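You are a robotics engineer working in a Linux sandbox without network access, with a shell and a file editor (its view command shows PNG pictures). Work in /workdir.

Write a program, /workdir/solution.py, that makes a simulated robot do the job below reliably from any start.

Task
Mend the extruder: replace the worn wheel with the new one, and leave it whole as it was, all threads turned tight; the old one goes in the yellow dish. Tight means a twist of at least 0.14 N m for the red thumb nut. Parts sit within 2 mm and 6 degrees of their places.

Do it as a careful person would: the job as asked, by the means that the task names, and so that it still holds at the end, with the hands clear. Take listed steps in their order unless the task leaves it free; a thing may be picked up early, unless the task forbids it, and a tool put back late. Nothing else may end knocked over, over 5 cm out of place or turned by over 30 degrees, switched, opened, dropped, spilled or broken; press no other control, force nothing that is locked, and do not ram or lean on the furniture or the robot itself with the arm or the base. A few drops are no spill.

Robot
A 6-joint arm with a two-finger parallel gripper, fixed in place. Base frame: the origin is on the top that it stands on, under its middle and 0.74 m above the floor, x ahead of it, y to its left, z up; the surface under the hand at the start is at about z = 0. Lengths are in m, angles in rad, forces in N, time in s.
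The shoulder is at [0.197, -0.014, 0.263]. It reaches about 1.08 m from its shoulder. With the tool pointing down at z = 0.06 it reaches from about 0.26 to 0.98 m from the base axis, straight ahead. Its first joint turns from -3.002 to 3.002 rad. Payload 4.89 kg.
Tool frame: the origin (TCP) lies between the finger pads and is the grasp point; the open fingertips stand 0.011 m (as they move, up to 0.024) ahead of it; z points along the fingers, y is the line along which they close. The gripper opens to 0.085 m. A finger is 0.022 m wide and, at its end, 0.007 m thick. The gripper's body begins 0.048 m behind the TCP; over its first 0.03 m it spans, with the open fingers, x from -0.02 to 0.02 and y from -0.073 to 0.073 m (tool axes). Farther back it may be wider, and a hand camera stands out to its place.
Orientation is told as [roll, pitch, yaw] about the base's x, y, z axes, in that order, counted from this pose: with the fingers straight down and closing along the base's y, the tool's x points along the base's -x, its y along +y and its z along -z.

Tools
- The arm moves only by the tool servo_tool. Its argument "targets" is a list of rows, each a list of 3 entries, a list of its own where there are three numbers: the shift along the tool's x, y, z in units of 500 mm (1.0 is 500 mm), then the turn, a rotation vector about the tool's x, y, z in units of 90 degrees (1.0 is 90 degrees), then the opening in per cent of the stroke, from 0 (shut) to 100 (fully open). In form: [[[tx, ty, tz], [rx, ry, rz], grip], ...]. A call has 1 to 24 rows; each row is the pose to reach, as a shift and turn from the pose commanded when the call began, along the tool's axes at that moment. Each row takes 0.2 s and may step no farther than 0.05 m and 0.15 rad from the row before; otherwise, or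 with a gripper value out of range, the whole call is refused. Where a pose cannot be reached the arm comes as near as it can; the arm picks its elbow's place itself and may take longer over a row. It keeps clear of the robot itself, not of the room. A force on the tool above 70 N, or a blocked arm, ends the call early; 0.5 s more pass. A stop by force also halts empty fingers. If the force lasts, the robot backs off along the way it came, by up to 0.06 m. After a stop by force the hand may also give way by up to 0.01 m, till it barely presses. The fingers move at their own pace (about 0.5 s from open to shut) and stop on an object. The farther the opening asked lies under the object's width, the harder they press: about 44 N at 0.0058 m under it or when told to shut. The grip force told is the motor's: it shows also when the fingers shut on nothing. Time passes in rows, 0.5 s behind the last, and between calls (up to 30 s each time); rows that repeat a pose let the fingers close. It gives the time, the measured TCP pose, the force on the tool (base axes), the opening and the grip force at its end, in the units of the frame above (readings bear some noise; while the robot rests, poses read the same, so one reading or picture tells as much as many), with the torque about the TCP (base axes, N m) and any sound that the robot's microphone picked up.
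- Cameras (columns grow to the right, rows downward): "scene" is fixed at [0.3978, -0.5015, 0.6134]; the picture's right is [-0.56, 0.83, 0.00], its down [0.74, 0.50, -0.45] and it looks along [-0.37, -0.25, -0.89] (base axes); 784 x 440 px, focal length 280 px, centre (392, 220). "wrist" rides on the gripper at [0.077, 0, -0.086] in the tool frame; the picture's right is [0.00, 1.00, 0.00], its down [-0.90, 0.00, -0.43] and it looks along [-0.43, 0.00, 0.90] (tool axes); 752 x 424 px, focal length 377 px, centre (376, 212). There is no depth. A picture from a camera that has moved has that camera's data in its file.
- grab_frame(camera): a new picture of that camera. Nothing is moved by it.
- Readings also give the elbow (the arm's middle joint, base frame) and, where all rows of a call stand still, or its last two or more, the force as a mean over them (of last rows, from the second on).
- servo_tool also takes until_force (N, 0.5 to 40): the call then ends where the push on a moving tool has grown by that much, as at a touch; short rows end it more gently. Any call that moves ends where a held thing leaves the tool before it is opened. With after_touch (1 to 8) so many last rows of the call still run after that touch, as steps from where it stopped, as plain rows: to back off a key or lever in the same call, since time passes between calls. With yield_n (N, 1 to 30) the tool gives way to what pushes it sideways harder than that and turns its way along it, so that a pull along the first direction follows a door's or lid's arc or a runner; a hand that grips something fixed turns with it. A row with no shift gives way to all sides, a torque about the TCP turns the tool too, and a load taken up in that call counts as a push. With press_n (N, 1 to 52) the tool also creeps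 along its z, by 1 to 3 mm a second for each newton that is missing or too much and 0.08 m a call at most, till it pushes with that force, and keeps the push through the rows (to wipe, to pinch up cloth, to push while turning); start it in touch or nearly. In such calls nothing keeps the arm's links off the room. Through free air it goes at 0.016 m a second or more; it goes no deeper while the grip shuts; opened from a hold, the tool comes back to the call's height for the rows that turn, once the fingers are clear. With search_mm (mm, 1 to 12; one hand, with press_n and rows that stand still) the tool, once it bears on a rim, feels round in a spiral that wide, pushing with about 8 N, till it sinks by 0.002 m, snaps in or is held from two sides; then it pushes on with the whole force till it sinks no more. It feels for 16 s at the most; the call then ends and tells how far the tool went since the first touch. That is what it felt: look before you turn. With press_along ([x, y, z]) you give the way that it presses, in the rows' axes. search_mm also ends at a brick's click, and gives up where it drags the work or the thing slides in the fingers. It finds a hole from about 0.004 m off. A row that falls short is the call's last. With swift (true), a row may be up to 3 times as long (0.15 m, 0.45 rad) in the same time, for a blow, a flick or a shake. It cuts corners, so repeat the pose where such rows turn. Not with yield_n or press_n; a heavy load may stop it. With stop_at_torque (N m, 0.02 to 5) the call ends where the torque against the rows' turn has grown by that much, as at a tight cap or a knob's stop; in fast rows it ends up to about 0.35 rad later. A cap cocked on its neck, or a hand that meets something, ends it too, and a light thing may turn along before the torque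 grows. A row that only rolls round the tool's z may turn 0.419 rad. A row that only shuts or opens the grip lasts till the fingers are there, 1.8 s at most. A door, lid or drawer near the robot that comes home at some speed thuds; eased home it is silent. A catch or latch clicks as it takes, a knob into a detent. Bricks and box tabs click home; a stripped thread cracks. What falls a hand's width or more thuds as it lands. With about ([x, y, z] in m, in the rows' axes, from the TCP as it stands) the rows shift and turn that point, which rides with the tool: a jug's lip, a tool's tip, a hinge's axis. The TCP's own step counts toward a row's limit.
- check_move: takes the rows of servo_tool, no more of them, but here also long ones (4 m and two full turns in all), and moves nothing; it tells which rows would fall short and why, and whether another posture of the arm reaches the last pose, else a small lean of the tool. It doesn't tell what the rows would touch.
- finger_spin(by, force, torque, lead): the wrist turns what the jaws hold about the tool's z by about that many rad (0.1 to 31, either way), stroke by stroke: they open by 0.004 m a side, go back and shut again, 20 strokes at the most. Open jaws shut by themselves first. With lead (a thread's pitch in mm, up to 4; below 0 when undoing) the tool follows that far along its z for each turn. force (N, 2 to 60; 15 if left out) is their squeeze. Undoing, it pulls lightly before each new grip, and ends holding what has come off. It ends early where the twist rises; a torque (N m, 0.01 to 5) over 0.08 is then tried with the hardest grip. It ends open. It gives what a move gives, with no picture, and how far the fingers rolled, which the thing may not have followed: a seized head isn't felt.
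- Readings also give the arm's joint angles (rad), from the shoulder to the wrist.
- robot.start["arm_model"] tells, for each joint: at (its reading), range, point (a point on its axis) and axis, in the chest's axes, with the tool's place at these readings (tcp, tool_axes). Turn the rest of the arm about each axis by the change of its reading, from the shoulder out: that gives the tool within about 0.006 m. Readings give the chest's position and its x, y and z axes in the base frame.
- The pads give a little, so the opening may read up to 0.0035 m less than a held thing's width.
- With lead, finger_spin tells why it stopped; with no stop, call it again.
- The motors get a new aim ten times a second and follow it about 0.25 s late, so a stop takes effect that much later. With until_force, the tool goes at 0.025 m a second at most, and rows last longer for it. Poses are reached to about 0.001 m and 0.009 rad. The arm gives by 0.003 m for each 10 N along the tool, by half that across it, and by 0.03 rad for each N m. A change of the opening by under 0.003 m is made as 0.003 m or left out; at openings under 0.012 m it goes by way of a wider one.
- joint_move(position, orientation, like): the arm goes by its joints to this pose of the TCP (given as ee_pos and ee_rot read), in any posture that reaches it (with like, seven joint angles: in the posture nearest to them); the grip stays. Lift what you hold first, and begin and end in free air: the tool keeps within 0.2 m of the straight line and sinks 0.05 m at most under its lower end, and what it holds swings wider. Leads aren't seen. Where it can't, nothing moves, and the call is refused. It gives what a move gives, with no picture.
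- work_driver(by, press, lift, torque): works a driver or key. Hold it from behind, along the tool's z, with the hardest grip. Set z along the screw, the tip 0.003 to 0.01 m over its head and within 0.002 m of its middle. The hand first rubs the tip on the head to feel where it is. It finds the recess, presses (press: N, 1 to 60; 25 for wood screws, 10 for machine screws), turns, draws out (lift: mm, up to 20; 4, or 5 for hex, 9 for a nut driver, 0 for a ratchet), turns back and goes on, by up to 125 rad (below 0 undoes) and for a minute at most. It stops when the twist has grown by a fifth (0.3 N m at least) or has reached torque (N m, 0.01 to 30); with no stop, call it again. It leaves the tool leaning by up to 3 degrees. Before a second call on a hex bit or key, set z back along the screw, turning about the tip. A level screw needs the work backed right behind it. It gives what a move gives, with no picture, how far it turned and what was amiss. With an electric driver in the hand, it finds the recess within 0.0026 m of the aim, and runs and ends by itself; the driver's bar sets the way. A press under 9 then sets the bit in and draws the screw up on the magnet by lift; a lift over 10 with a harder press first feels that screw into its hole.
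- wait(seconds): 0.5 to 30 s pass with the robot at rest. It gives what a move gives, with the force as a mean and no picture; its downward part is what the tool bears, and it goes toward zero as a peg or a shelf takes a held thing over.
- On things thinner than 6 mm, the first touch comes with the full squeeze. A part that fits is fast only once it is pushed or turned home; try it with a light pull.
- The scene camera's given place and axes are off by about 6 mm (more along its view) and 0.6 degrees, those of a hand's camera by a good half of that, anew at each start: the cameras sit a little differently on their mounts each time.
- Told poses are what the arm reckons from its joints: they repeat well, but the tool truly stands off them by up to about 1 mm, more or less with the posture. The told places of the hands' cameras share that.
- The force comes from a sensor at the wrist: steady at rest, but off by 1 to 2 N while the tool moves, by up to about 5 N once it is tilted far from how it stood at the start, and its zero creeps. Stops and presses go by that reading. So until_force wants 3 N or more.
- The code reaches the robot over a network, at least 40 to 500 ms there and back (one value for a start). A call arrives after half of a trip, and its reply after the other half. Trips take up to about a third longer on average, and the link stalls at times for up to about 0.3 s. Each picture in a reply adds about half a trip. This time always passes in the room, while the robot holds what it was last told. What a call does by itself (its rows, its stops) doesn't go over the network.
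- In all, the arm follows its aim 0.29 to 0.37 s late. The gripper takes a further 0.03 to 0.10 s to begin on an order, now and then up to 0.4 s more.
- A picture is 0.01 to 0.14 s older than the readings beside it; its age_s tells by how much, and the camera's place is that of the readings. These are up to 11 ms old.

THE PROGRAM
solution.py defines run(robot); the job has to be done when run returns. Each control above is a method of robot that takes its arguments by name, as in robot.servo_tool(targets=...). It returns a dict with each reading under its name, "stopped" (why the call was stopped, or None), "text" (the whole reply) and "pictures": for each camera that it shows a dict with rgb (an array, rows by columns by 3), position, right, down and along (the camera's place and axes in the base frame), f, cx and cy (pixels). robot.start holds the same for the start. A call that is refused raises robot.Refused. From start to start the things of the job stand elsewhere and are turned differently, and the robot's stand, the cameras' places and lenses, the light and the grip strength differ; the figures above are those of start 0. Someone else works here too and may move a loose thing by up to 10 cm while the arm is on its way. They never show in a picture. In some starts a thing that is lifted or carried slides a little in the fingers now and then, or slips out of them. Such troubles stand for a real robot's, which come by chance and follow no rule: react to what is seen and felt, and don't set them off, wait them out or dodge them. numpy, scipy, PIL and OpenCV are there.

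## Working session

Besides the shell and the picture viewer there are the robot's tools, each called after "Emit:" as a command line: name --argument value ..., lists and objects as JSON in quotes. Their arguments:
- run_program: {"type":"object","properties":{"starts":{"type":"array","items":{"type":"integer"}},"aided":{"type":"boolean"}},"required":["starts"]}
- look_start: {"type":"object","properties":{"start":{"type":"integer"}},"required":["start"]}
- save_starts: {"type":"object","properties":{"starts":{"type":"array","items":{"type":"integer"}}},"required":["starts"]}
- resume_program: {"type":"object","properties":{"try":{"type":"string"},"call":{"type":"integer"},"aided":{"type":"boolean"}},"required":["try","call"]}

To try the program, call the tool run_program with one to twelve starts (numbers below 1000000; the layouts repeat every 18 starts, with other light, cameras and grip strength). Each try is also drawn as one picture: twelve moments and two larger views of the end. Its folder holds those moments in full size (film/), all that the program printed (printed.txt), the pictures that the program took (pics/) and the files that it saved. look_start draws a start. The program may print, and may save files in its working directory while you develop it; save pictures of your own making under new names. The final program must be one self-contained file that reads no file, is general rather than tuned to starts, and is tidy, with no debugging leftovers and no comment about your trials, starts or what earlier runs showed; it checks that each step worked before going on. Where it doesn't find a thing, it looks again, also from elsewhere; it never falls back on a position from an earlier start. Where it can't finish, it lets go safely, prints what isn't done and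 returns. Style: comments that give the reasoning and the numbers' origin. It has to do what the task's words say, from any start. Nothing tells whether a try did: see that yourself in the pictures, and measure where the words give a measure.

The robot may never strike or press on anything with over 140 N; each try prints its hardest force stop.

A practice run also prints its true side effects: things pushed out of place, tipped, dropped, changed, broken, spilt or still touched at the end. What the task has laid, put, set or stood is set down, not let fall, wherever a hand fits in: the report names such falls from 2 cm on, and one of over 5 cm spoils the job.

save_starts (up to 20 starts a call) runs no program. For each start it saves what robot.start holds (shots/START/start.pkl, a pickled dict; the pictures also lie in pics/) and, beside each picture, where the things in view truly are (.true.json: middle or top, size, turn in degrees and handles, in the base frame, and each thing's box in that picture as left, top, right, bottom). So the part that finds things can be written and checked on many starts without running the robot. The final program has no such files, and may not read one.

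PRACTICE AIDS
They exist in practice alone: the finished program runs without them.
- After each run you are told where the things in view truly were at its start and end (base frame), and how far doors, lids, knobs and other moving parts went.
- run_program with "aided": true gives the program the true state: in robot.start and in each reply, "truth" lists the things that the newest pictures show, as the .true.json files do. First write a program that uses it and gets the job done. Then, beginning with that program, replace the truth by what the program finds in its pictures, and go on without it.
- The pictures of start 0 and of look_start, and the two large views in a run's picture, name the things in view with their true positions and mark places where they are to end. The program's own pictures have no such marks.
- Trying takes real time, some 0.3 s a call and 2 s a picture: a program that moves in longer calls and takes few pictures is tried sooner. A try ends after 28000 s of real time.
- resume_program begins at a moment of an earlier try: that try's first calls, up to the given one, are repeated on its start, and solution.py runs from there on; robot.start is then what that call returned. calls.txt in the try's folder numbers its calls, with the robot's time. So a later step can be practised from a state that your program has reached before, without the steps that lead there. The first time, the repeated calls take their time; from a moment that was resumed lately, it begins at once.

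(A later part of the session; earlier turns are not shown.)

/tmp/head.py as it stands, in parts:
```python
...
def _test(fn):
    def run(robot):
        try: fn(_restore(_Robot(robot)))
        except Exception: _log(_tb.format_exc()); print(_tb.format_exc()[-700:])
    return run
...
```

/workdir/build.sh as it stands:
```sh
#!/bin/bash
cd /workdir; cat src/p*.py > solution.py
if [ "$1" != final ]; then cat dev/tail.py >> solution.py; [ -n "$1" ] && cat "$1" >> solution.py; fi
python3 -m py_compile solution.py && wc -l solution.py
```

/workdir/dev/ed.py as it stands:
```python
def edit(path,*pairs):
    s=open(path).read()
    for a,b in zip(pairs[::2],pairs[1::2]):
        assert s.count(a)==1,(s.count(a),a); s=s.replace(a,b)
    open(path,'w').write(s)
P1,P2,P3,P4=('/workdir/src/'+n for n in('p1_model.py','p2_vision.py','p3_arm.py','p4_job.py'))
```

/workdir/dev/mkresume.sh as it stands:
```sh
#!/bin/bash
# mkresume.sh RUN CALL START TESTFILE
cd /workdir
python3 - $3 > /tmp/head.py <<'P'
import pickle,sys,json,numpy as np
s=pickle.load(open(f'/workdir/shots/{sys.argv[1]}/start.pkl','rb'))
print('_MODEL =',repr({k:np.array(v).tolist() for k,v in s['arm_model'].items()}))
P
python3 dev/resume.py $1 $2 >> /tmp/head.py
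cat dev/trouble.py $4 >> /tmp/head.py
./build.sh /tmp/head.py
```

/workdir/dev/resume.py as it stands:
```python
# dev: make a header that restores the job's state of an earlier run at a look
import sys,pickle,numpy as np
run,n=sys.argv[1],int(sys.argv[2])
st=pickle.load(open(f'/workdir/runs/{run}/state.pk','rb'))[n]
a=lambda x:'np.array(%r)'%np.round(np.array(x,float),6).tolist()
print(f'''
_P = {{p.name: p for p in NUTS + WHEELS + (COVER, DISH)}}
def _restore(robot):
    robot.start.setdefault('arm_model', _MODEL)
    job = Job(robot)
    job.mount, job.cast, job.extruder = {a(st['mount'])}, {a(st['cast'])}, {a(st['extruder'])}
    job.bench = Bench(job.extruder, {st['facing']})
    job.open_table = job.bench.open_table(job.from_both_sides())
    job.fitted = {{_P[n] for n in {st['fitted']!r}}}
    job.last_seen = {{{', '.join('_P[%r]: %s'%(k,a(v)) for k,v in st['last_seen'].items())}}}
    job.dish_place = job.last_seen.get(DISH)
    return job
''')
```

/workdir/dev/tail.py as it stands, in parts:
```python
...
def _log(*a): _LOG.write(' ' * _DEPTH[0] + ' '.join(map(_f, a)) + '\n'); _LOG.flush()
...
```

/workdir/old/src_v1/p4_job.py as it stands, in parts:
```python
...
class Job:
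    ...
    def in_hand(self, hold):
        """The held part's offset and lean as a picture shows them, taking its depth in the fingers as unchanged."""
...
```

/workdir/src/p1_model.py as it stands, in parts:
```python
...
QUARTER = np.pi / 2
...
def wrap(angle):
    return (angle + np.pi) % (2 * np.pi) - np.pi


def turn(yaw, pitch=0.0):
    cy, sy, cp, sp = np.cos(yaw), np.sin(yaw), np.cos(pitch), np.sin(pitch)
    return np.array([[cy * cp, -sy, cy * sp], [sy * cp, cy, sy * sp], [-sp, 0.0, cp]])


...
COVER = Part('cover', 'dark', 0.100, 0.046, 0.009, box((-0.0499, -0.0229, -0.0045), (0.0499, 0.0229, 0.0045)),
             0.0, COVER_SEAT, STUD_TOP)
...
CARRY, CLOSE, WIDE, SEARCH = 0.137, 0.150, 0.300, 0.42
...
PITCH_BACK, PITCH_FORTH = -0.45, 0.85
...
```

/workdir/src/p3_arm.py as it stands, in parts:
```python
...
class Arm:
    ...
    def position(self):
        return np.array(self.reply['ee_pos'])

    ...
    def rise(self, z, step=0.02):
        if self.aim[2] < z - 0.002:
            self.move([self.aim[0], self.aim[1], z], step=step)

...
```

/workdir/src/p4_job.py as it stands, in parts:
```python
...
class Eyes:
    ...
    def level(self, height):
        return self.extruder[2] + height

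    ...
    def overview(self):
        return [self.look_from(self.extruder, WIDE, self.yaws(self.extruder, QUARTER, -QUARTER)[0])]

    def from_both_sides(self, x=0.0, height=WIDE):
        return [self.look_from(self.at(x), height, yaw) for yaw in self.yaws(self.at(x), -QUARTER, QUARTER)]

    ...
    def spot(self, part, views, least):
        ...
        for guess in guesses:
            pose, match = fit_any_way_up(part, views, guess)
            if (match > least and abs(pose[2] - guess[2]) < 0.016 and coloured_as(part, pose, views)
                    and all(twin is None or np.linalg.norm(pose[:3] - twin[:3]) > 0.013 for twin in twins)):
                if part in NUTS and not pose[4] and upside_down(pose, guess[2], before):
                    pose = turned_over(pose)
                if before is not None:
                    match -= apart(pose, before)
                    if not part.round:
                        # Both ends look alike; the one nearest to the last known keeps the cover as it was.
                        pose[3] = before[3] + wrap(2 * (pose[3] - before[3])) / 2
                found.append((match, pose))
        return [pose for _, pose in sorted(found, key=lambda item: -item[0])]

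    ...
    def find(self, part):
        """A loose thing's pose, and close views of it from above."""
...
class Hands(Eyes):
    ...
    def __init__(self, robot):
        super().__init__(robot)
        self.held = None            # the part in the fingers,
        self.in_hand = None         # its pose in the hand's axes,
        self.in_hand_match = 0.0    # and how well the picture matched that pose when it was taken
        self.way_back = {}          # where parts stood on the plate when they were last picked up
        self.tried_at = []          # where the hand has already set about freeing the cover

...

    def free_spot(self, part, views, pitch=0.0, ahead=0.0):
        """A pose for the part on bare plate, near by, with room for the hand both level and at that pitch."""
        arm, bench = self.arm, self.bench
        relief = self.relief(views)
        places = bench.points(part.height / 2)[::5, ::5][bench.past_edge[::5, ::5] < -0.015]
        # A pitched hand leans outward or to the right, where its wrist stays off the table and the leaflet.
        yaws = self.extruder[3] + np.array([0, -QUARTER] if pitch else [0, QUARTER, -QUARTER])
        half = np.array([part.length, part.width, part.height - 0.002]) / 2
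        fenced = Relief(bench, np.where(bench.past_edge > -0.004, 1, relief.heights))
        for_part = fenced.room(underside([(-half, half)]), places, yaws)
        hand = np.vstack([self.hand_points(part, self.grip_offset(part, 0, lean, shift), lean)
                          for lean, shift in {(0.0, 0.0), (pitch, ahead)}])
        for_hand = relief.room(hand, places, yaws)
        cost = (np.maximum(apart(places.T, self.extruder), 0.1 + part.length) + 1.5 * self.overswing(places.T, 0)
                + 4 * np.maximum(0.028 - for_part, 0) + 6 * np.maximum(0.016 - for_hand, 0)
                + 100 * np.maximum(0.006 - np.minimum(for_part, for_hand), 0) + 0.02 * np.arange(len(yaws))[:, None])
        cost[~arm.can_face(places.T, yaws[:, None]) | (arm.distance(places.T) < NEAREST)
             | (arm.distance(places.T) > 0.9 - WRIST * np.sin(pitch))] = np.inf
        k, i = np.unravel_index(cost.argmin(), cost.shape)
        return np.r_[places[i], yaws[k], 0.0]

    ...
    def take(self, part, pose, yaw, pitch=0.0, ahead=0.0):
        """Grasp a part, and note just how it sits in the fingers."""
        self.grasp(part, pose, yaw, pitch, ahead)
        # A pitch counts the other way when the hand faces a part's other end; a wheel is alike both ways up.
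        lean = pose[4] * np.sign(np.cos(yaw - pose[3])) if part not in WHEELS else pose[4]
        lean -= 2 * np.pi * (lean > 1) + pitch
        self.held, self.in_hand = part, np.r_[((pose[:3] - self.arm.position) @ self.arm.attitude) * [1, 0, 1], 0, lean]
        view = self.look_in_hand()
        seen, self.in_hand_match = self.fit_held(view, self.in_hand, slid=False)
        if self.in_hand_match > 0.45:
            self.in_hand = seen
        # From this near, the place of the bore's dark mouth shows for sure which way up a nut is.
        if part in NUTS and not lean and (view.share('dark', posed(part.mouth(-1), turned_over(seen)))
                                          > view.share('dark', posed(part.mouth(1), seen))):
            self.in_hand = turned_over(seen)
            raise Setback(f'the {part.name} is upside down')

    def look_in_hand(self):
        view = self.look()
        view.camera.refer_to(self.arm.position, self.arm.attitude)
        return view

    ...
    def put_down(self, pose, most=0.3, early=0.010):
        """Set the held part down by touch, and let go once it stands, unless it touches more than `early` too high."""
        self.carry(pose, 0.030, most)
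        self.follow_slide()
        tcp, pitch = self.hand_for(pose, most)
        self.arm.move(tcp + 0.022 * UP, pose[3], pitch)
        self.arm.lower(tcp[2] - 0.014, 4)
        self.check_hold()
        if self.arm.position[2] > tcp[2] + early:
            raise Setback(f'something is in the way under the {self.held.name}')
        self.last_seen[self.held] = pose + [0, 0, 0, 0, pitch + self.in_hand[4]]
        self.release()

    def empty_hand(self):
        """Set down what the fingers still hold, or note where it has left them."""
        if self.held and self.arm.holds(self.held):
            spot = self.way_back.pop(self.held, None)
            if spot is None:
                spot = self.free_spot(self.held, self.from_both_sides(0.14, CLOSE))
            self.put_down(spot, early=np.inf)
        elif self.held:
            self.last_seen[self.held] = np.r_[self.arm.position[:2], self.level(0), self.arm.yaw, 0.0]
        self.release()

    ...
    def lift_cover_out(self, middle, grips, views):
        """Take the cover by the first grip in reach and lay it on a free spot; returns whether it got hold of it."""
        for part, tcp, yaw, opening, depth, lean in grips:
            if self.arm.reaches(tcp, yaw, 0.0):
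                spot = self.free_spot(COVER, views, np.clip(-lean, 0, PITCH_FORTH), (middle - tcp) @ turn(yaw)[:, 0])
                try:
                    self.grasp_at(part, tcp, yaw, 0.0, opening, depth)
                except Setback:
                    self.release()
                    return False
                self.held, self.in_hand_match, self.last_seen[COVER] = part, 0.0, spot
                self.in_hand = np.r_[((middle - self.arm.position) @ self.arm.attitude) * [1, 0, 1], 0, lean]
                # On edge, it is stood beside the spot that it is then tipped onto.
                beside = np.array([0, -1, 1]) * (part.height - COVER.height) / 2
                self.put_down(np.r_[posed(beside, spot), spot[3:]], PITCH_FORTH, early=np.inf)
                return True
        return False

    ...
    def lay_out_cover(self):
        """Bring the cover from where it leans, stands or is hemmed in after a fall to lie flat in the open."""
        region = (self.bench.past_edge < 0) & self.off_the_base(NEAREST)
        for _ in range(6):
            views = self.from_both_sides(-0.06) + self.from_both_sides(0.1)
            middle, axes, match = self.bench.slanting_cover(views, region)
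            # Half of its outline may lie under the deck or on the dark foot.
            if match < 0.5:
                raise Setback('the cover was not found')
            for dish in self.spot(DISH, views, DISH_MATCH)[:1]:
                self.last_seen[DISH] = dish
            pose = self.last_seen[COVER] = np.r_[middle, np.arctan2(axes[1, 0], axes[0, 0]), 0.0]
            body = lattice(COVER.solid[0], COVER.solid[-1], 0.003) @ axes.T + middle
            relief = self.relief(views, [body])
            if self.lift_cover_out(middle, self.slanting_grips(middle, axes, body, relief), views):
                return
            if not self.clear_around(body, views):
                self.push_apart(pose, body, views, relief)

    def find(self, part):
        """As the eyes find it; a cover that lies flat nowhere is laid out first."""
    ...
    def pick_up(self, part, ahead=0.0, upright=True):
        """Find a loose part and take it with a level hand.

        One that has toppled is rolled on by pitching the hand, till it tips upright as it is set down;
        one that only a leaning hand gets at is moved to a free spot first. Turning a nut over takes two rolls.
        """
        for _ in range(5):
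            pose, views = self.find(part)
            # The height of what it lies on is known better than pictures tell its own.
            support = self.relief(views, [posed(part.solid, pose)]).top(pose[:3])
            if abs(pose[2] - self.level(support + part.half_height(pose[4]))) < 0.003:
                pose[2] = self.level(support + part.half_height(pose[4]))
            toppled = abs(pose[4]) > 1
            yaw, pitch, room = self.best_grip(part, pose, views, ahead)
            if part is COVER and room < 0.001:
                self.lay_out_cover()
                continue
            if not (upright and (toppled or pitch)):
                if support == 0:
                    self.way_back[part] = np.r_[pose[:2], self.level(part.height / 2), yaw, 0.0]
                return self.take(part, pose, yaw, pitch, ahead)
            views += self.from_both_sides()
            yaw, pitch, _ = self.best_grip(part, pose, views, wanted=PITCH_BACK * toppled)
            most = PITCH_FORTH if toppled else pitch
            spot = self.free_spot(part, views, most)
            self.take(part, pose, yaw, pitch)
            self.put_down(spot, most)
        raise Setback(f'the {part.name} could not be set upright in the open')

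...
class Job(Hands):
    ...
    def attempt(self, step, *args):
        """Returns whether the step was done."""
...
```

View /workdir/dev/t65.png

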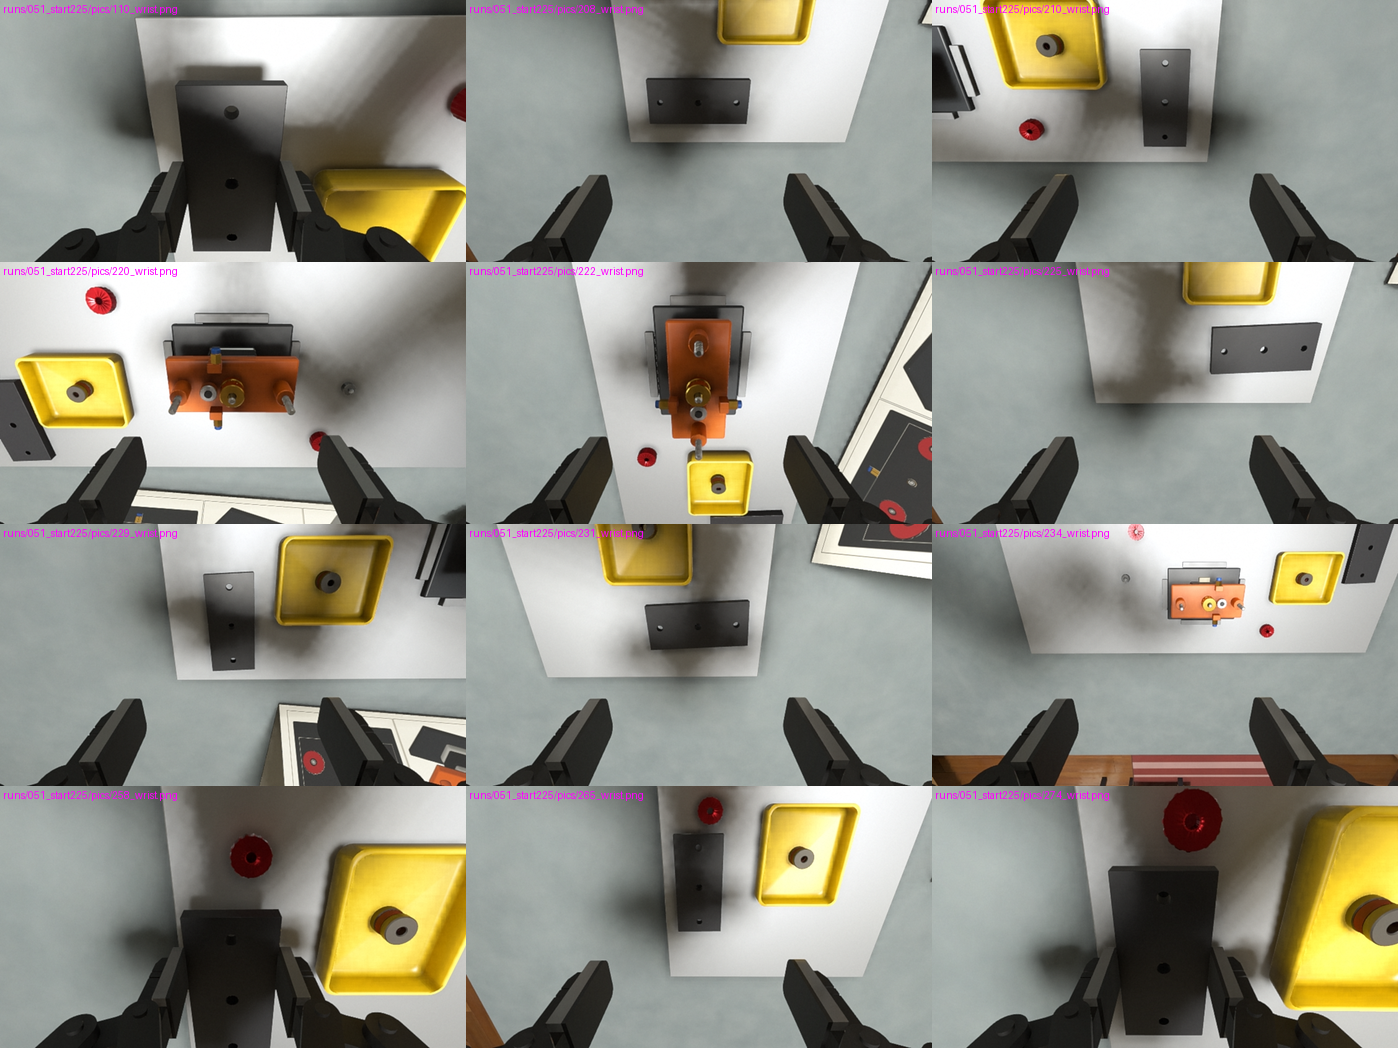

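```bash
cd /workdir && cp -r src old/src_v6b && python3 - <<'E'
import sys; sys.path.insert(0,'dev')
from ed import *
edit(P4,
"""        self.in_hand_match = 0.0    # and how well the picture matched that pose when it was taken
""",
"""        self.in_hand_match = 0.0    # and how well the picture matched that pose when it was taken
        self.backward = False       # whether the hand holds the cover the other way round than it took it off
""",
"""    def free_spot(self, part, views, pitch=0.0, ahead=0.0):
        \"\"\"A pose for the part on bare plate, near by, with room for the hand both level and at that pitch.\"\"\"
""",
"""    def faces_back(self, part, yaw):
        \"\"\"Whether a hand at that yaw would take the loose cover end for end.\"\"\"
        return part is COVER and part not in self.fitted and np.cos(yaw - self.last_seen[part][3]) < 0

    def free_spot(self, part, views, pitch=0.0, ahead=0.0, backward=False):
        \"\"\"A pose for the part on bare plate, near by, with room for the hand both level and at that pitch.\"\"\"
""",
"""        yaws = self.extruder[3] + np.array([0, -QUARTER] if pitch else [0, QUARTER, -QUARTER])
""",
"""        yaws = self.extruder[3] + np.array([0, -QUARTER] if pitch else [0, QUARTER, -QUARTER])
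        if backward:
            yaws = yaws[1:]     # crosswise, the hand can come at it again from its other end
""",
"""        self.held, self.in_hand = part, np.r_[((pose[:3] - self.arm.position) @ self.arm.attitude) * [1, 0, 1], 0, lean]
        view = self.look_in_hand()
""",
"""        self.held, self.backward = part, self.faces_back(part, yaw)
        self.in_hand = np.r_[((pose[:3] - self.arm.position) @ self.arm.attitude) * [1, 0, 1], 0, lean]
        view = self.look_in_hand()
""",
"""        self.held = None
        self.arm.rise(self.level(CARRY))
""",
"""        self.held, self.backward = None, False
        self.arm.rise(self.level(CARRY))
""",
"""        self.last_seen[self.held] = pose + [0, 0, 0, 0, pitch + self.in_hand[4]]
""",
"""        self.last_seen[self.held] = pose + [0, 0, 0, np.pi * self.backward, pitch + self.in_hand[4]]
""",
"""                spot = self.free_spot(self.held, self.from_both_sides(0.14, CLOSE))
""",
"""                spot = self.free_spot(self.held, self.from_both_sides(0.14, CLOSE), backward=self.backward)
""",
"""            self.last_seen[self.held] = np.r_[self.arm.position[:2], self.level(0), self.arm.yaw, 0.0]
""",
"""            yaw = self.arm.yaw + np.pi * self.backward
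            self.last_seen[self.held] = np.r_[self.arm.position[:2], self.level(0), yaw, 0.0]
""",
"""                spot = self.free_spot(COVER, views, np.clip(-lean, 0, PITCH_FORTH), (middle - tcp) @ turn(yaw)[:, 0])
""",
"""                ahead, backward = (middle - tcp) @ turn(yaw)[:, 0], self.faces_back(COVER, yaw)
                spot = self.free_spot(COVER, views, np.clip(-lean, 0, PITCH_FORTH), ahead, backward)
""",
"""                self.held, self.in_hand_match, self.last_seen[COVER] = part, 0.0, spot
""",
"""                self.held, self.backward, self.in_hand_match = part, backward, 0.0
                self.last_seen[COVER] = spot + [0, 0, 0, np.pi * backward, 0]
""",
"""            pose = self.last_seen[COVER] = np.r_[middle, np.arctan2(axes[1, 0], axes[0, 0]), 0.0]
""",
"""            yaw = same_end(np.arctan2(axes[1, 0], axes[0, 0]), self.last_seen.get(COVER, self.extruder)[3])
            pose = self.last_seen[COVER] = np.r_[middle, yaw, 0.0]
""",
"""                    if not part.round:
                        # Both ends look alike; the one nearest to the last known keeps the cover as it was.
                        pose[3] = before[3] + wrap(2 * (pose[3] - before[3])) / 2
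""",
"""                    if not part.round:
                        pose[3] = same_end(pose[3], before[3])
""",
"""        one that only a leaning hand gets at is moved to a free spot first. Turning a nut over takes two rolls.
        \"\"\"
        for _ in range(5):
""",
"""        one that only a leaning hand gets at is moved to a free spot first. Turning a nut over takes two rolls.
        The cover fits either way round, but it is laid anew up to twice so that it goes back as it was.
        \"\"\"
        for moves in range(5):
""",
"""            if not (upright and (toppled or pitch)):
""",
"""            if not (upright and (toppled or pitch or moves < 2 and self.faces_back(part, yaw))):
""",
"""            spot = self.free_spot(part, views, most)
            self.take(part, pose, yaw, pitch)
""",
"""            spot = self.free_spot(part, views, most, backward=self.faces_back(part, yaw))
            self.take(part, pose, yaw, pitch)
""")
edit(P1,
"""def turn(yaw, pitch=0.0):
""",
"""def same_end(yaw, before):
    \"\"\"The yaw of a thing whose ends look alike: of the two that it may be, the one nearer to the last known.\"\"\"
    return before + wrap(2 * (yaw - before)) / 2


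def turn(yaw, pitch=0.0):
""")
E
./build.sh; awk 'length>120' src/p*.py; grep -n "self.fitted" src/p4_job.py; cat dev/trouble.py; cat dev/lg.sh; tail -30 dev/cases.txt
```

```text
1653 solution.py
12:        self.fitted = {FAR_NUT, NEAR_NUT, COVER, WORN_WHEEL}        # the parts that are on the extruder
188:        (self.fitted.discard if best is None else self.fitted.add)(part)
215:        if part.round and (part in NUTS) == (COVER in self.fitted):
218:        twins = [self.home(twin) if twin in self.fitted else self.last_seen.get(twin)
302:        loose = [pose for part, pose in self.last_seen.items() if part.round and part not in {self.held, *self.fitted}
305:        return Relief(self.bench, self.bench.heights(bare, self.fitted, self.last_seen.get(DISH), loose))
309:        return part is COVER and part not in self.fitted and np.cos(yaw - self.last_seen[part][3]) < 0
561:        others = bench.heights(bare, self.fitted) > 0
567:                after = Relief(bench, bench.heights(bare, self.fitted, moved))
578:            for pose in () if part in self.fitted else self.spot(part, views, 0.45)[:1]:
717:        self.fitted.discard(part)
741:        pose = None if COVER in self.fitted else self.on_pin(WORN_WHEEL, self.inspect())
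def _roll(job, part, p0=-0.45, p1=0.85, yaw=None):
    """take with pitch p0, set down with pitch p1"""
    _log('> TROUBLE roll', part)
    pose, views = job.find(part)
    if yaw is None:
        yaw = job.extruder[3] if abs(np.sin(pose[4])) < 0.5 else pose[3] + np.pi * (np.cos(pose[3] - job.extruder[3]) < 0)
    spot = job.free_spot(part, job.from_both_sides(), 0.85)
    job.take(part, pose, yaw, p0)
    tcp = spot[:3] + 0.006 * UP - turn(spot[3], p1) @ job.in_hand[:3]
    job.arm.rise(job.level(CARRY)); job.arm.move(np.r_[tcp[:2], job.arm.aim[2]], spot[3], p1)
    job.arm.move(tcp + 0.02 * UP); job.arm.lower(tcp[2] - 0.02, 4)
    job.last_seen[part] = spot; job.release()
def _drop(job, part, x, y, z=CARRY, yaw=0.0, pitch=0.0):
    _log('> TROUBLE drop', part, x, y, z)
    job.pick_up(part)
    job.travel(posed([x, y, z], job.extruder), job.extruder[3] + yaw, pitch, rest=1)
    job.arm.jaws(0.06); job.empty_hand()
def _repark(job, part):
    job.pick_up(part, job.ahead(part)); job.put_down(job.free_spot(part, job.overview()))
def _test(fn):
    def run(robot):
        try: fn(_restore(_Robot(robot)))
        except Exception: _log(_tb.format_exc()); print(_tb.format_exc()[-700:])
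    return run
#!/bin/bash
# lg.sh RUN FROM TO [WIDTH] [t]: the log without plain moves and rejected fits; t keeps the truth
if [ "$5" = t ]; then K='s/zzzz//'; else K='/ look /d'; fi
sed -n "$2,$3p" /workdir/runs/$1/log.txt | grep -v "servo  t .* w [0-9.]* *$" | grep -v "fit .* m 0\.[0-3]" | sed "$K" | sed 's/stopped in row \([0-9]*\): the force on the tool changed by as much as was asked; the commanded pose now lies on the row.s line, as far along as the tool got/TOUCH/; s/STOP: //; s/ 0\.0000\]/]/g; s/\(\.[0-9][0-9]*[1-9]\|\.[0-9]\)0*\([,) ]\)/\1\2/g' | cut -c1-${4:-230}
(('036_start57',(145,148,151,154)),('036_start57',(244,247,250,253)),('036_start55',(165,168,171,174)),('036_start55',(266,269,272,275)),('036_start55',(364,367,370,373)),('036_start55',(580,583,586,589)),('036_start55',(668,671,674,677)),('036_start55',(739,742,745,748)))
```

```bash
cd /workdir && ls shots | tr '\n' ' '; echo; for r in 101 102 103 104; do echo == $r; grep -n -A6 "^> put_on cover" runs/050_start$r/log.txt | cut -c1-150 | head -8; grep -m1 "  extruder" runs/050_start$r/log.txt; done; cat dev/sl_test.py
```

```text
0 1 10 11 13 14 15 16 17 18 19 2 20 21 22 23 24 25 26 27 28 29 3 31 32 33 34 35 4 5 50 55 57 6 64 68 7 8 9 
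== 101
384:> put_on cover
385- > inspect
386-  #170 servo  t 672.2000 (0.5590, 0.1337, 0.1517) (0.0020, 0.0030, 2.3510) F (0.0000, 0.0000, 0.4000) T (-0.0200, 0.0100, 0.0000) w 0.0853  
387-  #171 look 
388-  #172 servo  t 676.2000 (0.5591, 0.1327, 0.1520) (0.0000, 0.0000, 0.7820) F (0.3000, -0.1000, 0.7000) T (0.0100, 0.0400, -0.0100) w 0.0853  
389-  #173 look 
390-    fit dark [0.5578 0.1371 0.0096 0.7825 0.0000] m 0.1781
    extruder [0.5595 0.1335 0.0095 0.7907 0.0000] [-0.0007 0.0007 -0.0002 0.0005 -0.0005 -0.0025] [1.0650 1.0109 0.9242] None
== 102
393:> put_on cover
394- > inspect
395-  #172 servo  t 682.3000 (0.4875, 0.1335, 0.1504) (0.0020, -0.0020, 2.3640) F (0.0000, 0.6000, -0.7000) T (-0.1100, -0.0100, 0.0000) w 0.0851  
396-  #173 look 
397-  #174 servo  t 686.1000 (0.4878, 0.1346, 0.1508) (0.0000, -0.0020, 0.7850) F (0.0000, 0.5000, -0.5000) T (-0.0800, -0.0200, -0.0100) w 0.0851  
398-  #175 look 
399-    fit dark [0.4926 0.1323 0.0091 0.7817 0.0000] m 0.2422
    extruder [0.4883 0.1345 0.0095 0.7862 0.0000] [0.0018 0.0023 -0.0013 0.0029 -0.0041 -0.0018] [1.0039 1.0012 0.9949] None
== 103
337:> put_on cover
338- > inspect
339-  #154 servo  t 661.5000 (0.5583, 0.1345, 0.1510) (0.0000, 0.0030, 2.3730) F (-0.4000, -0.4000, 0.5000) T (0.0400, -0.0400, -0.0100) w 0.0848  
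340-  #155 look 
341-  #156 servo  t 665.8000 (0.5588, 0.1346, 0.1507) (0.0000, 0.0050, 0.7980) F (-0.3000, -0.7000, 0.5000) T (0.0900, -0.0500, 0.0000) w 0.0848  
342-  #157 look 
343-    fit dark [0.5569 0.1372 0.0092 0.7998 0.0000] m 0.1758
    extruder [0.5586 0.1344 0.0095 0.7848 0.0000] [-0.0043 -0.0032 -0.0069 -0.0038 0.0048 0.0019] [1.0548 1.0290 0.9162] None
== 104
348:> put_on cover
349- > inspect
350-  #166 servo  t 669.0000 (0.5221, 0.1687, 0.1502) (0.0020, 0.0020, 2.3630) F (0.2000, 0.6000, -0.4000) T (-0.0900, 0.0300, 0.0100) w 0.0848  
351-  #167 look 
352-  #168 servo  t 673.1000 (0.5222, 0.1687, 0.1507) (0.0020, 0.0040, 0.7930) F (0.6000, -0.5000, 0.0000) T (0.0700, 0.0800, 0.0000) w 0.0848  
353-  #169 look 
354-    fit dark [0.5267 0.1692 0.0089 0.7703 0.0000] m 0.0761
    extruder [0.5223 0.1698 0.0095 0.7867 0.0000] [-0.0007 0.0010 -0.0055 0.0021 0.0002 0.0030] [1.0336 1.0216 0.9448] None
exec(open('/workdir/dev/lib.py').read())
import os
ax0=np.array([0.0602,0,0]); ims=[]
class A:
    def can_face(s,p,y): return np.ones(np.shape(y),bool)
    def lower(s,*a): return False
    def move(s,p,**k): s.end=p
    def distance(s,p): return apart(p,ax0)
cases=eval(sys.argv[1]); CF='/workdir/dev/slc.pk'; C=L(CF) if os.path.exists(CF) else {}
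for run,ns in cases:
    vs=[runview(run,n) for n in ns]; st=vs[0].st; ex=st['extruder']
    b=Bench(ex,st['facing']); region=(b.past_edge<0)&(apart(b.points(0.).T,ax0).T>0.3)
    j=Job.__new__(Job); j.extruder=ex; j.bench=b; j.fitted={p for p in WHEELS if p.name in st['fitted']}; j.last_seen={p:st['last_seen'][p.name] for p in NUTS+WHEELS+(DISH,) if p.name in st['last_seen']}; j.held=None; j.arm=A(); j.open_table=b.open_table(vs); j.tried_at=[]
    for d in j.spot(DISH,vs,0.45)[:1]: j.last_seen[DISH]=d
    j.dish_place=j.last_seen[DISH]
    if (run,ns) not in C: C[run,ns]=b.slanting_cover(vs,region); pickle.dump(C,open(CF,'wb'))
    mid,ax,m=C[run,ns]
    body = lattice(COVER.solid[0], COVER.solid[-1], 0.003) @ ax.T + mid
    r=j.relief(vs,[body]); h=r.heights; im=np.dstack([np.clip((h+0.01)/0.06,0,1)*255]*3).astype(np.uint8)
    im[b.cells(body)+(2,)]=200
    gs=j.slanting_grips(mid,ax,body,r)
    for g in gs[:1]:
        pts=underside(finger_boxes(g[3])[:4])@turn(g[2]).T+g[1]; im[b.cells(pts)]=(255,0,0)
    j.travel=lambda p,yaw,**k: setattr(j,'st',(p,yaw)); j.release=lambda:0
    t=time.time(); j.push_apart(np.r_[mid,np.arctan2(ax[1,0],ax[0,0]),0],body,vs,r)
    print(run,ns[0],np.round(mid,4),np.round(np.abs(ax[2]),2),round(m,2),'grips',len(gs),'push',np.round(j.arm.end-j.tried_at[-1],3),'%.1fs'%(time.time()-t))
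    for p,c in ((j.st[0],(0,255,0)),(j.arm.end,(255,255,0))):
        im[b.cells(underside(finger_boxes(0)[:4])@turn(j.st[1]).T+p)]=c
    ims.append(cv2.resize(im[160:330,95:255],None,fx=2,fy=2,interpolation=cv2.INTER_NEAREST))
sheet(ims,4,'/workdir/dev/lean50.png')
if len(sys.argv)>2:
    pose=np.r_[mid,np.arctan2(ax[1,0],ax[0,0]),0]; hand=underside(finger_boxes(0) + BODY_BOXES)
    print('now',j.openness(pose,r))
    loc=lambda p: np.round((p-ex[:3])@turn(ex[3]),3)
    for gain,tips,way,after in [*j.cover_pushes(pose,body,r),*j.dish_pushes(pose,body,vs)]:
        start = tips + fingertip(0) * UP; lane = start + np.outer(np.linspace(0, 0.8, 9), way); yaws = np.arctan2(way[1], way[0]) + np.arange(4) * QUARTER
        gaps = np.minimum(r.room(hand, lane[:1], yaws), after.room(hand, lane, yaws)).min(axis=1)
        if np.linalg.norm(way)<0.045: print(loc(tips),np.round(way@turn(ex[3]),3)[:2],'%.4f'%gain,np.round(gaps,3))
```

```bash
cd /workdir && cat > /tmp/test_back.py <<'E'
def _lengthwise(job):
    views = job.overview(); keep = job.arm.can_face
    job.arm.can_face = lambda p, y: keep(p, y) & (np.abs(wrap(y - job.extruder[3])) < 0.1)
    spot = job.free_spot(COVER, views); del job.arm.can_face
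    return spot
def _t(job):
    _log('TEST A: front end toward the robot')
    spot = job.free_spot(COVER, job.overview(), backward=True)
    job.pick_up(COVER); job.put_down(spot)
    spot = _lengthwise(job)
    pose, views = job.find(COVER); job.take(COVER, pose, pose[3] + np.pi); job.put_down(spot)
    _log('NOTED', job.last_seen[COVER]); job.overview()
    job.attempt(job.put_on, COVER)
    _log('TEST B: laid out by a backward grip')
    job.attempt(job.take_off, COVER)
    spot = job.free_spot(COVER, job.overview(), backward=True)
    job.pick_up(COVER); job.put_down(spot)
    keep = job.slanting_grips
    job.slanting_grips = lambda *a: [g for g in keep(*a) if job.faces_back(COVER, g[2])]
    job.lay_out_cover(); del job.slanting_grips
    _log('NOTED', job.last_seen[COVER])
    job.attempt(job.put_on, COVER)
    job.overview()
run = _test(_t)
E
dev/mkresume.sh 050_start101 171 11 /tmp/test_back.py
```

```text
1715 solution.py
```

Emit:
resume_program --try "050_start101" --call 171 --aided true

```text
start 101: the program ran to its end; ended at 888 s after 118 calls; force stops 0; side effects: none; picture: runs/052_start101/film.png
truly, at the start (base frame, m): new wheel middle [0.4, 0.141, 0.017], turned 160.0 degrees; extruder cover middle [0.559, 0.134, 0.087], turned 45.0 degrees; red thumb nut middle [0.532, 0.108, 0.098], turned 45.0 degrees; red thumb nut middle [0.585, 0.161, 0.098], turned 45.0 degrees; feed scrap top [0.647, 0.258, 0.013], turned 45.0 degrees; extruder middle [0.559, 0.134, 0.056], turned 45.0 degrees
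truly, at the end (base frame, m): new wheel middle [0.558, 0.134, 0.073], turned 26.0 degrees; extruder cover middle [0.758, 0.289, 0.014], turned 136.0 degrees; red thumb nut middle [0.566, 0.282, 0.016], turned 135.0 degrees; red thumb nut middle [0.679, 0.169, 0.016], turned -46.0 degrees; worn wheel middle [0.646, 0.257, 0.021], turned 44.0 degrees; feed scrap top [0.647, 0.258, 0.013], turned 45.0 degrees; yellow dish middle [0.647, 0.258, 0.02], turned 45.0 degrees; extruder middle [0.558, 0.134, 0.056], turned 45.0 degrees; repair jig plate middle [0.548, 0.145, 0.01], turned 45.0 degrees; extruder leaflet middle [0.414, 0.38, 0.133], turned 42.0 degrees
n _t
    job.pick_up(COVER); job.put_down(spot)
                        ~~~~~~~~~~~~^^^^^^
  File "solution.py", line 1618, in w
    try: r = fn(self, *a, **k)
             ~~^^^^^^^^^^^^^^^
  File "solution.py", line 1214, in put_down
    self.carry(pose, 0.030, most)
    ~~~~~~~~~~^^^^^^^^^^^^^^^^^^^
  File "solution.py", line 1196, in carry
    self.arm.move([tcp[0], tcp[1], self.arm.aim[2]], pose[3], pitch, step=0.025)
    ~~~~~~~~~~~~~^^^^^^^^^^^^^^^^^^^^^^^^^^^^^^^^^^^^^^^^^^^^^^^^^^^^^^^^^^^^^^^
  File "solution.py", line 708, in move
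    raise Setback('a part slipped out of the fingers' if 'left the tool' in stopped else stopped)
<run_path>.Setback: a part slipped out of the fingers
```

```bash
cd /workdir && cat > /tmp/test_back.py <<'E'
def _lengthwise(job):
    views = job.overview(); keep = job.arm.can_face
    job.arm.can_face = lambda p, y: keep(p, y) & (np.abs(wrap(y - job.extruder[3])) < 0.1)
    spot = job.free_spot(COVER, views); del job.arm.can_face
    return spot
def _cross(job):
    spot = job.free_spot(COVER, job.overview(), backward=True)
    job.pick_up(COVER); job.put_down(spot)
def _reverse(job):
    _cross(job)
    spot = _lengthwise(job)
    pose, views = job.find(COVER); job.take(COVER, pose, pose[3] + np.pi); job.put_down(spot)
def _t(job):
    _log('TEST A: front end toward the robot')
    job.attempt(_reverse, job)
    _log('NOTED', job.last_seen[COVER]); job.overview()
    job.attempt(job.put_on, COVER)
    _log('TEST B: laid out by a backward grip')
    job.attempt(job.take_off, COVER)
    job.attempt(_cross, job)
    keep = job.slanting_grips
    job.slanting_grips = lambda *a: [g for g in keep(*a) if job.faces_back(COVER, g[2])]
    job.attempt(job.lay_out_cover); del job.slanting_grips
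    _log('NOTED', job.last_seen[COVER])
    job.attempt(job.put_on, COVER)
    job.overview()
run = _test(_t)
E
dev/mkresume.sh 050_start101 171 11 /tmp/test_back.py
```

```text
1718 solution.py
```

Emit:
resume_program --try "050_start101" --call 171 --aided true

```text
start 101: the program ran to its end; ended at 1035 s after 191 calls; force stops 0; side effects: none; picture: runs/053_start101/film.png
truly, at the start (base frame, m): new wheel middle [0.4, 0.141, 0.017], turned 160.0 degrees; extruder cover middle [0.559, 0.134, 0.087], turned 45.0 degrees; red thumb nut middle [0.532, 0.108, 0.098], turned 45.0 degrees; red thumb nut middle [0.585, 0.161, 0.098], turned 45.0 degrees; feed scrap top [0.647, 0.258, 0.013], turned 45.0 degrees; extruder middle [0.559, 0.134, 0.056], turned 45.0 degrees
truly, at the end (base frame, m): extruder cover middle [0.559, 0.133, 0.088], turned 45.0 degrees; red thumb nut middle [0.566, 0.282, 0.016], turned 135.0 degrees; red thumb nut middle [0.679, 0.169, 0.016], turned -46.0 degrees; worn wheel middle [0.647, 0.257, 0.021], turned 44.0 degrees; feed scrap top [0.647, 0.258, 0.013], turned 45.0 degrees; extruder middle [0.559, 0.134, 0.056], turned 45.0 degrees; repair jig plate middle [0.548, 0.145, 0.01], turned 45.0 degrees; yellow dish middle [0.647, 0.258, 0.02], turned 45.0 degrees; extruder leaflet middle [0.414, 0.38, 0.133], turned 42.0 degrees
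Setback: a part slipped out of the fingers.
```

```bash
cd /workdir; grep -n "TEST\|NOTED\|^> \|^ > \(pick_up\|take\|put_down\|thread_on\|lay_out\|grasp_at\)\|^  > \(take\|put_down\) \|<!" runs/053_start101/log.txt | cut -c1-170; echo; grep -o "#[0-9]* look.*r cover[^;]*" runs/053_start101/log.txt | sed 's/look.*r cover//' | awk '{k=$2 $3 $4 $5; if(k!=p)print; p=k}'
```

```text
8:TEST A: front end toward the robot
11:> free_spot cover (V8)
13:> pick_up cover
30: > take cover [0.7577 0.2882 0.0141 2.3491 0.0000] 2.3491 0.0000 0.0000
40:> put_down [0.3963 0.0697 0.0141 2.3544 0.0000]
42:<! put_down Setback('a part slipped out of the fingers')
43:> empty_hand cover
47:> free_spot cover (V23)
49:> pick_up cover
66: > take cover [0.7571 0.2876 0.0141 2.3453 0.0000] 2.3453 0.0000 0.0000
76:> put_down [0.3963 0.0697 0.0141 2.3544 0.0000]
90:> free_spot cover (V44)
92:> find cover
105:> take cover [0.3960 0.0696 0.0135 2.3520 0.0000] 5.4936
115:> put_down [0.7572 0.2600 0.0141 0.7836 0.0000]
127:NOTED [0.7572 0.2600 0.0141 3.9252 0.0000]
130:> put_on cover
160: > pick_up cover 0.0000
177:  > take cover [0.7574 0.2592 0.0141 3.9181 0.0000] 3.9181 0.0000 0.0000
187: > thread_on [0.5589 0.1332 0.0876 0.7841 0.0000] 12
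213:TEST B: laid out by a backward grip
214:> take_off cover
232:  > take cover [0.5588 0.1324 0.0873 0.7839 -0.0012] 0.7839
242: > put_down [0.4317 0.1333 0.0141 0.7837 0.0000]
256:> free_spot cover (V115)
258:> pick_up cover
275: > take cover [0.4313 0.1332 0.0141 0.7819 0.0000] 0.7819 0.0000 0.0000
285:> put_down [0.7573 0.2883 0.0141 2.3557 0.0000]
297:> lay_out_cover
320: > grasp_at cover [0.7578 0.2866 0.0336] -0.7845 0.0000 0.0580 0.0061
327: > put_down [0.3963 0.0697 0.0141 -0.7859 0.0000] 0.8500
339:NOTED [0.3963 0.0697 0.0141 2.3557 0.0000]
340:> put_on cover
370: > pick_up cover 0.0000
387:  > take cover [0.3960 0.0707 0.0141 2.3565 0.0000] 2.3565 0.0000 0.0000
397: > thread_on [0.5593 0.1329 0.0876 0.7851 0.0000] 12

#3  [0.757, 0.289, 0.014] y135.0 t0
#23  [0.756, 0.288, 0.014] y135.0 t0
#38  [0.396, 0.071, 0.043] y135.0 t0
#44  [0.396, 0.07, 0.014] y135.0 t0
#54  [0.395, 0.07, 0.014] y135.0 t0
#58  [0.757, 0.26, 0.044] y-135.0 t0
#64  [0.757, 0.26, 0.014] y-135.0 t0
#79  [0.757, 0.259, 0.014] y-135.0 t0
#84  [0.559, 0.133, 0.118] y45.0 t1
#91  [0.558, 0.133, 0.088] y45.0 t0
#109  [0.431, 0.134, 0.045] y45.0 t2
#115  [0.431, 0.134, 0.014] y45.0 t0
#126  [0.431, 0.133, 0.014] y45.0 t0
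#130  [0.756, 0.288, 0.044] y135.0 t0
#137  [0.756, 0.288, 0.014] y135.0 t0
#157  [0.394, 0.073, 0.045] y135.0 t1
#163  [0.395, 0.071, 0.014] y135.0 t0
#180  [0.559, 0.133, 0.117] y45.0 t1
#187  [0.559, 0.133, 0.088] y45.0 t0
```

```bash
cd /workdir && python3 - <<'E'
s=open('/tmp/test_back.py').read()
s=s[:s.index('def _t(job):')]+'''def _t(job):
    _log('TEST C: front end toward the robot and out of the wrist range')
    job.attempt(_reverse, job)
    _log('NOTED', job.last_seen[COVER]); job.overview()
    keep = job.arm.can_face
    job.arm.can_face = lambda p, y: keep(p, y) & (np.abs(wrap(y - job.extruder[3])) < 2.5)
    job.attempt(job.put_on, COVER)
    job.overview()
run = _test(_t)
'''
open('/tmp/test_back2.py','w').write(s)
E
dev/mkresume.sh 050_start101 171 11 /tmp/test_back2.py
```

```text
1712 solution.py
```

Emit:
resume_program --try "050_start101" --call 171 --aided true

```text
start 101: the program ran to its end; ended at 1013 s after 170 calls; force stops 0; side effects: none; picture: runs/054_start101/film.png
truly, at the start (base frame, m): new wheel middle [0.4, 0.141, 0.017], turned 160.0 degrees; extruder cover middle [0.559, 0.134, 0.087], turned 45.0 degrees; red thumb nut middle [0.532, 0.108, 0.098], turned 45.0 degrees; red thumb nut middle [0.585, 0.161, 0.098], turned 45.0 degrees; feed scrap top [0.647, 0.258, 0.013], turned 45.0 degrees; extruder middle [0.559, 0.134, 0.056], turned 45.0 degrees
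truly, at the end (base frame, m): extruder cover middle [0.559, 0.134, 0.088], turned 45.0 degrees; red thumb nut middle [0.566, 0.282, 0.016], turned 135.0 degrees; red thumb nut middle [0.679, 0.169, 0.016], turned -46.0 degrees; worn wheel middle [0.647, 0.257, 0.021], turned 44.0 degrees; feed scrap top [0.647, 0.258, 0.013], turned 45.0 degrees; extruder middle [0.558, 0.134, 0.056], turned 45.0 degrees; repair jig plate middle [0.548, 0.145, 0.01], turned 45.0 degrees; yellow dish middle [0.647, 0.258, 0.02], turned 45.0 degrees; extruder leaflet middle [0.414, 0.38, 0.133], turned 42.0 degrees
Setback: a part slipped out of the fingers.
```

```bash
cd /workdir && grep -n "TEST\|NOTED\|^> \|^ > \(pick_up\|take\|put_down\|thread_on\|lay_out\|grasp_at\)\|^  > \(take\|put_down\) \|<!" runs/054_start101/log.txt | cut -c1-170 | tail -14; echo; grep -o "#[0-9]* look.*r cover[^;]*" runs/054_start101/log.txt | sed 's/look.*r cover//' | awk '{k=$2 $3 $4 $5; if(k!=p)print; p=k}'; ./build.sh final; awk 'length>120' solution.py; python3 -m pyflakes solution.py 2>/dev/null; diff old/solution_final_v6.py solution.py; cp solution.py old/solution_final_v7.py; cp -r src old/src_v7
```

```text
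91:NOTED [0.7572 0.2600 0.0141 3.9252 0.0000]
94:> put_on cover
124: > pick_up cover 0.0000
151:  > take cover [0.7569 0.2591 0.0141 3.9185 0.0000] 7.0600 0.0000
161:  > put_down [0.7150 0.3449 0.0141 2.3544 0.0000] 0.0000
189:  > take cover [0.7152 0.3446 0.0141 5.4952 0.0000] 5.4952 0.0000 0.0000
199: > thread_on [0.5589 0.1333 0.0876 0.7837 0.0000] 12
202: <! thread_on Setback('a part slipped out of the fingers')
203:<! put_on Setback('a part slipped out of the fingers')
204:> empty_hand cover
205:> put_on cover
235: > pick_up cover 0.0000
343:  > take cover [0.7586 0.2866 0.0141 2.3516 0.0000] 2.3516 0.0000 0.0000
353: > thread_on [0.5587 0.1332 0.0876 0.7844 0.0000] 12

#3  [0.757, 0.289, 0.014] y135.0 t0
#19  [0.757, 0.288, 0.014] y135.0 t0
#23  [0.396, 0.07, 0.04] y135.0 t0
#29  [0.396, 0.07, 0.014] y135.0 t0
#39  [0.396, 0.069, 0.014] y135.0 t0
#43  [0.756, 0.26, 0.045] y-135.0 t0
#49  [0.756, 0.26, 0.014] y-135.0 t0
#70  [0.757, 0.259, 0.014] y-135.0 t0
#74  [0.714, 0.345, 0.044] y-45.0 t0
#80  [0.714, 0.345, 0.014] y-45.0 t0
#93  [0.654, 0.266, 0.036] y-11.0 t0
#140  [0.757, 0.288, 0.044] y135.0 t1
#146  [0.758, 0.287, 0.014] y135.0 t0
#159  [0.559, 0.134, 0.117] y45.0 t0
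#166  [0.559, 0.134, 0.088] y45.0 t0
1580 solution.py
27a28,32
> def same_end(yaw, before):
>     """The yaw of a thing whose ends look alike: of the two that it may be, the one nearer to the last known."""
>     return before + wrap(2 * (yaw - before)) / 2
> 
> 
981,982c986
<                         # Both ends look alike; the one nearest to the last known keeps the cover as it was.
<                         pose[3] = before[3] + wrap(2 * (pose[3] - before[3])) / 2
---
>                         pose[3] = same_end(pose[3], before[3])
1033a1038
>         self.backward = False       # whether the hand holds the cover the other way round than it took it off
1057c1062,1066
<     def free_spot(self, part, views, pitch=0.0, ahead=0.0):
---
>     def faces_back(self, part, yaw):
>         """Whether a hand at that yaw would take the loose cover end for end."""
>         return part is COVER and part not in self.fitted and np.cos(yaw - self.last_seen[part][3]) < 0
> 
>     def free_spot(self, part, views, pitch=0.0, ahead=0.0, backward=False):
1063a1073,1074
>         if backward:
>             yaws = yaws[1:]     # crosswise, the hand can come at it again from its other end
1123c1134,1135
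<         self.held, self.in_hand = part, np.r_[((pose[:3] - self.arm.position) @ self.arm.attitude) * [1, 0, 1], 0, lean]
---
>         self.held, self.backward = part, self.faces_back(part, yaw)
>         self.in_hand = np.r_[((pose[:3] - self.arm.position) @ self.arm.attitude) * [1, 0, 1], 0, lean]
1197c1209
<         self.held = None
---
>         self.held, self.backward = None, False
1210c1222
<         self.last_seen[self.held] = pose + [0, 0, 0, 0, pitch + self.in_hand[4]]
---
>         self.last_seen[self.held] = pose + [0, 0, 0, np.pi * self.backward, pitch + self.in_hand[4]]
1218c1230
<                 spot = self.free_spot(self.held, self.from_both_sides(0.14, CLOSE))
---
>                 spot = self.free_spot(self.held, self.from_both_sides(0.14, CLOSE), backward=self.backward)
1221c1233,1234
<             self.last_seen[self.held] = np.r_[self.arm.position[:2], self.level(0), self.arm.yaw, 0.0]
---
>             yaw = self.arm.yaw + np.pi * self.backward
>             self.last_seen[self.held] = np.r_[self.arm.position[:2], self.level(0), yaw, 0.0]
1254c1267,1268
<                 spot = self.free_spot(COVER, views, np.clip(-lean, 0, PITCH_FORTH), (middle - tcp) @ turn(yaw)[:, 0])
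---
>                 ahead, backward = (middle - tcp) @ turn(yaw)[:, 0], self.faces_back(COVER, yaw)
>                 spot = self.free_spot(COVER, views, np.clip(-lean, 0, PITCH_FORTH), ahead, backward)
1260c1274,1275
<                 self.held, self.in_hand_match, self.last_seen[COVER] = part, 0.0, spot
---
>                 self.held, self.backward, self.in_hand_match = part, backward, 0.0
>                 self.last_seen[COVER] = spot + [0, 0, 0, np.pi * backward, 0]
1360c1375,1376
<             pose = self.last_seen[COVER] = np.r_[middle, np.arctan2(axes[1, 0], axes[0, 0]), 0.0]
---
>             yaw = same_end(np.arctan2(axes[1, 0], axes[0, 0]), self.last_seen.get(COVER, self.extruder)[3])
>             pose = self.last_seen[COVER] = np.r_[middle, yaw, 0.0]
1382a1399
>         The cover fits either way round, but it is laid anew up to twice so that it goes back as it was.
1384c1401
<         for _ in range(5):
---
>         for moves in range(5):
1395c1412
<             if not (upright and (toppled or pitch)):
---
>             if not (upright and (toppled or pitch or moves < 2 and self.faces_back(part, yaw))):
1402c1419
<             spot = self.free_spot(part, views, most)
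---
>             spot = self.free_spot(part, views, most, backward=self.faces_back(part, yaw))
```

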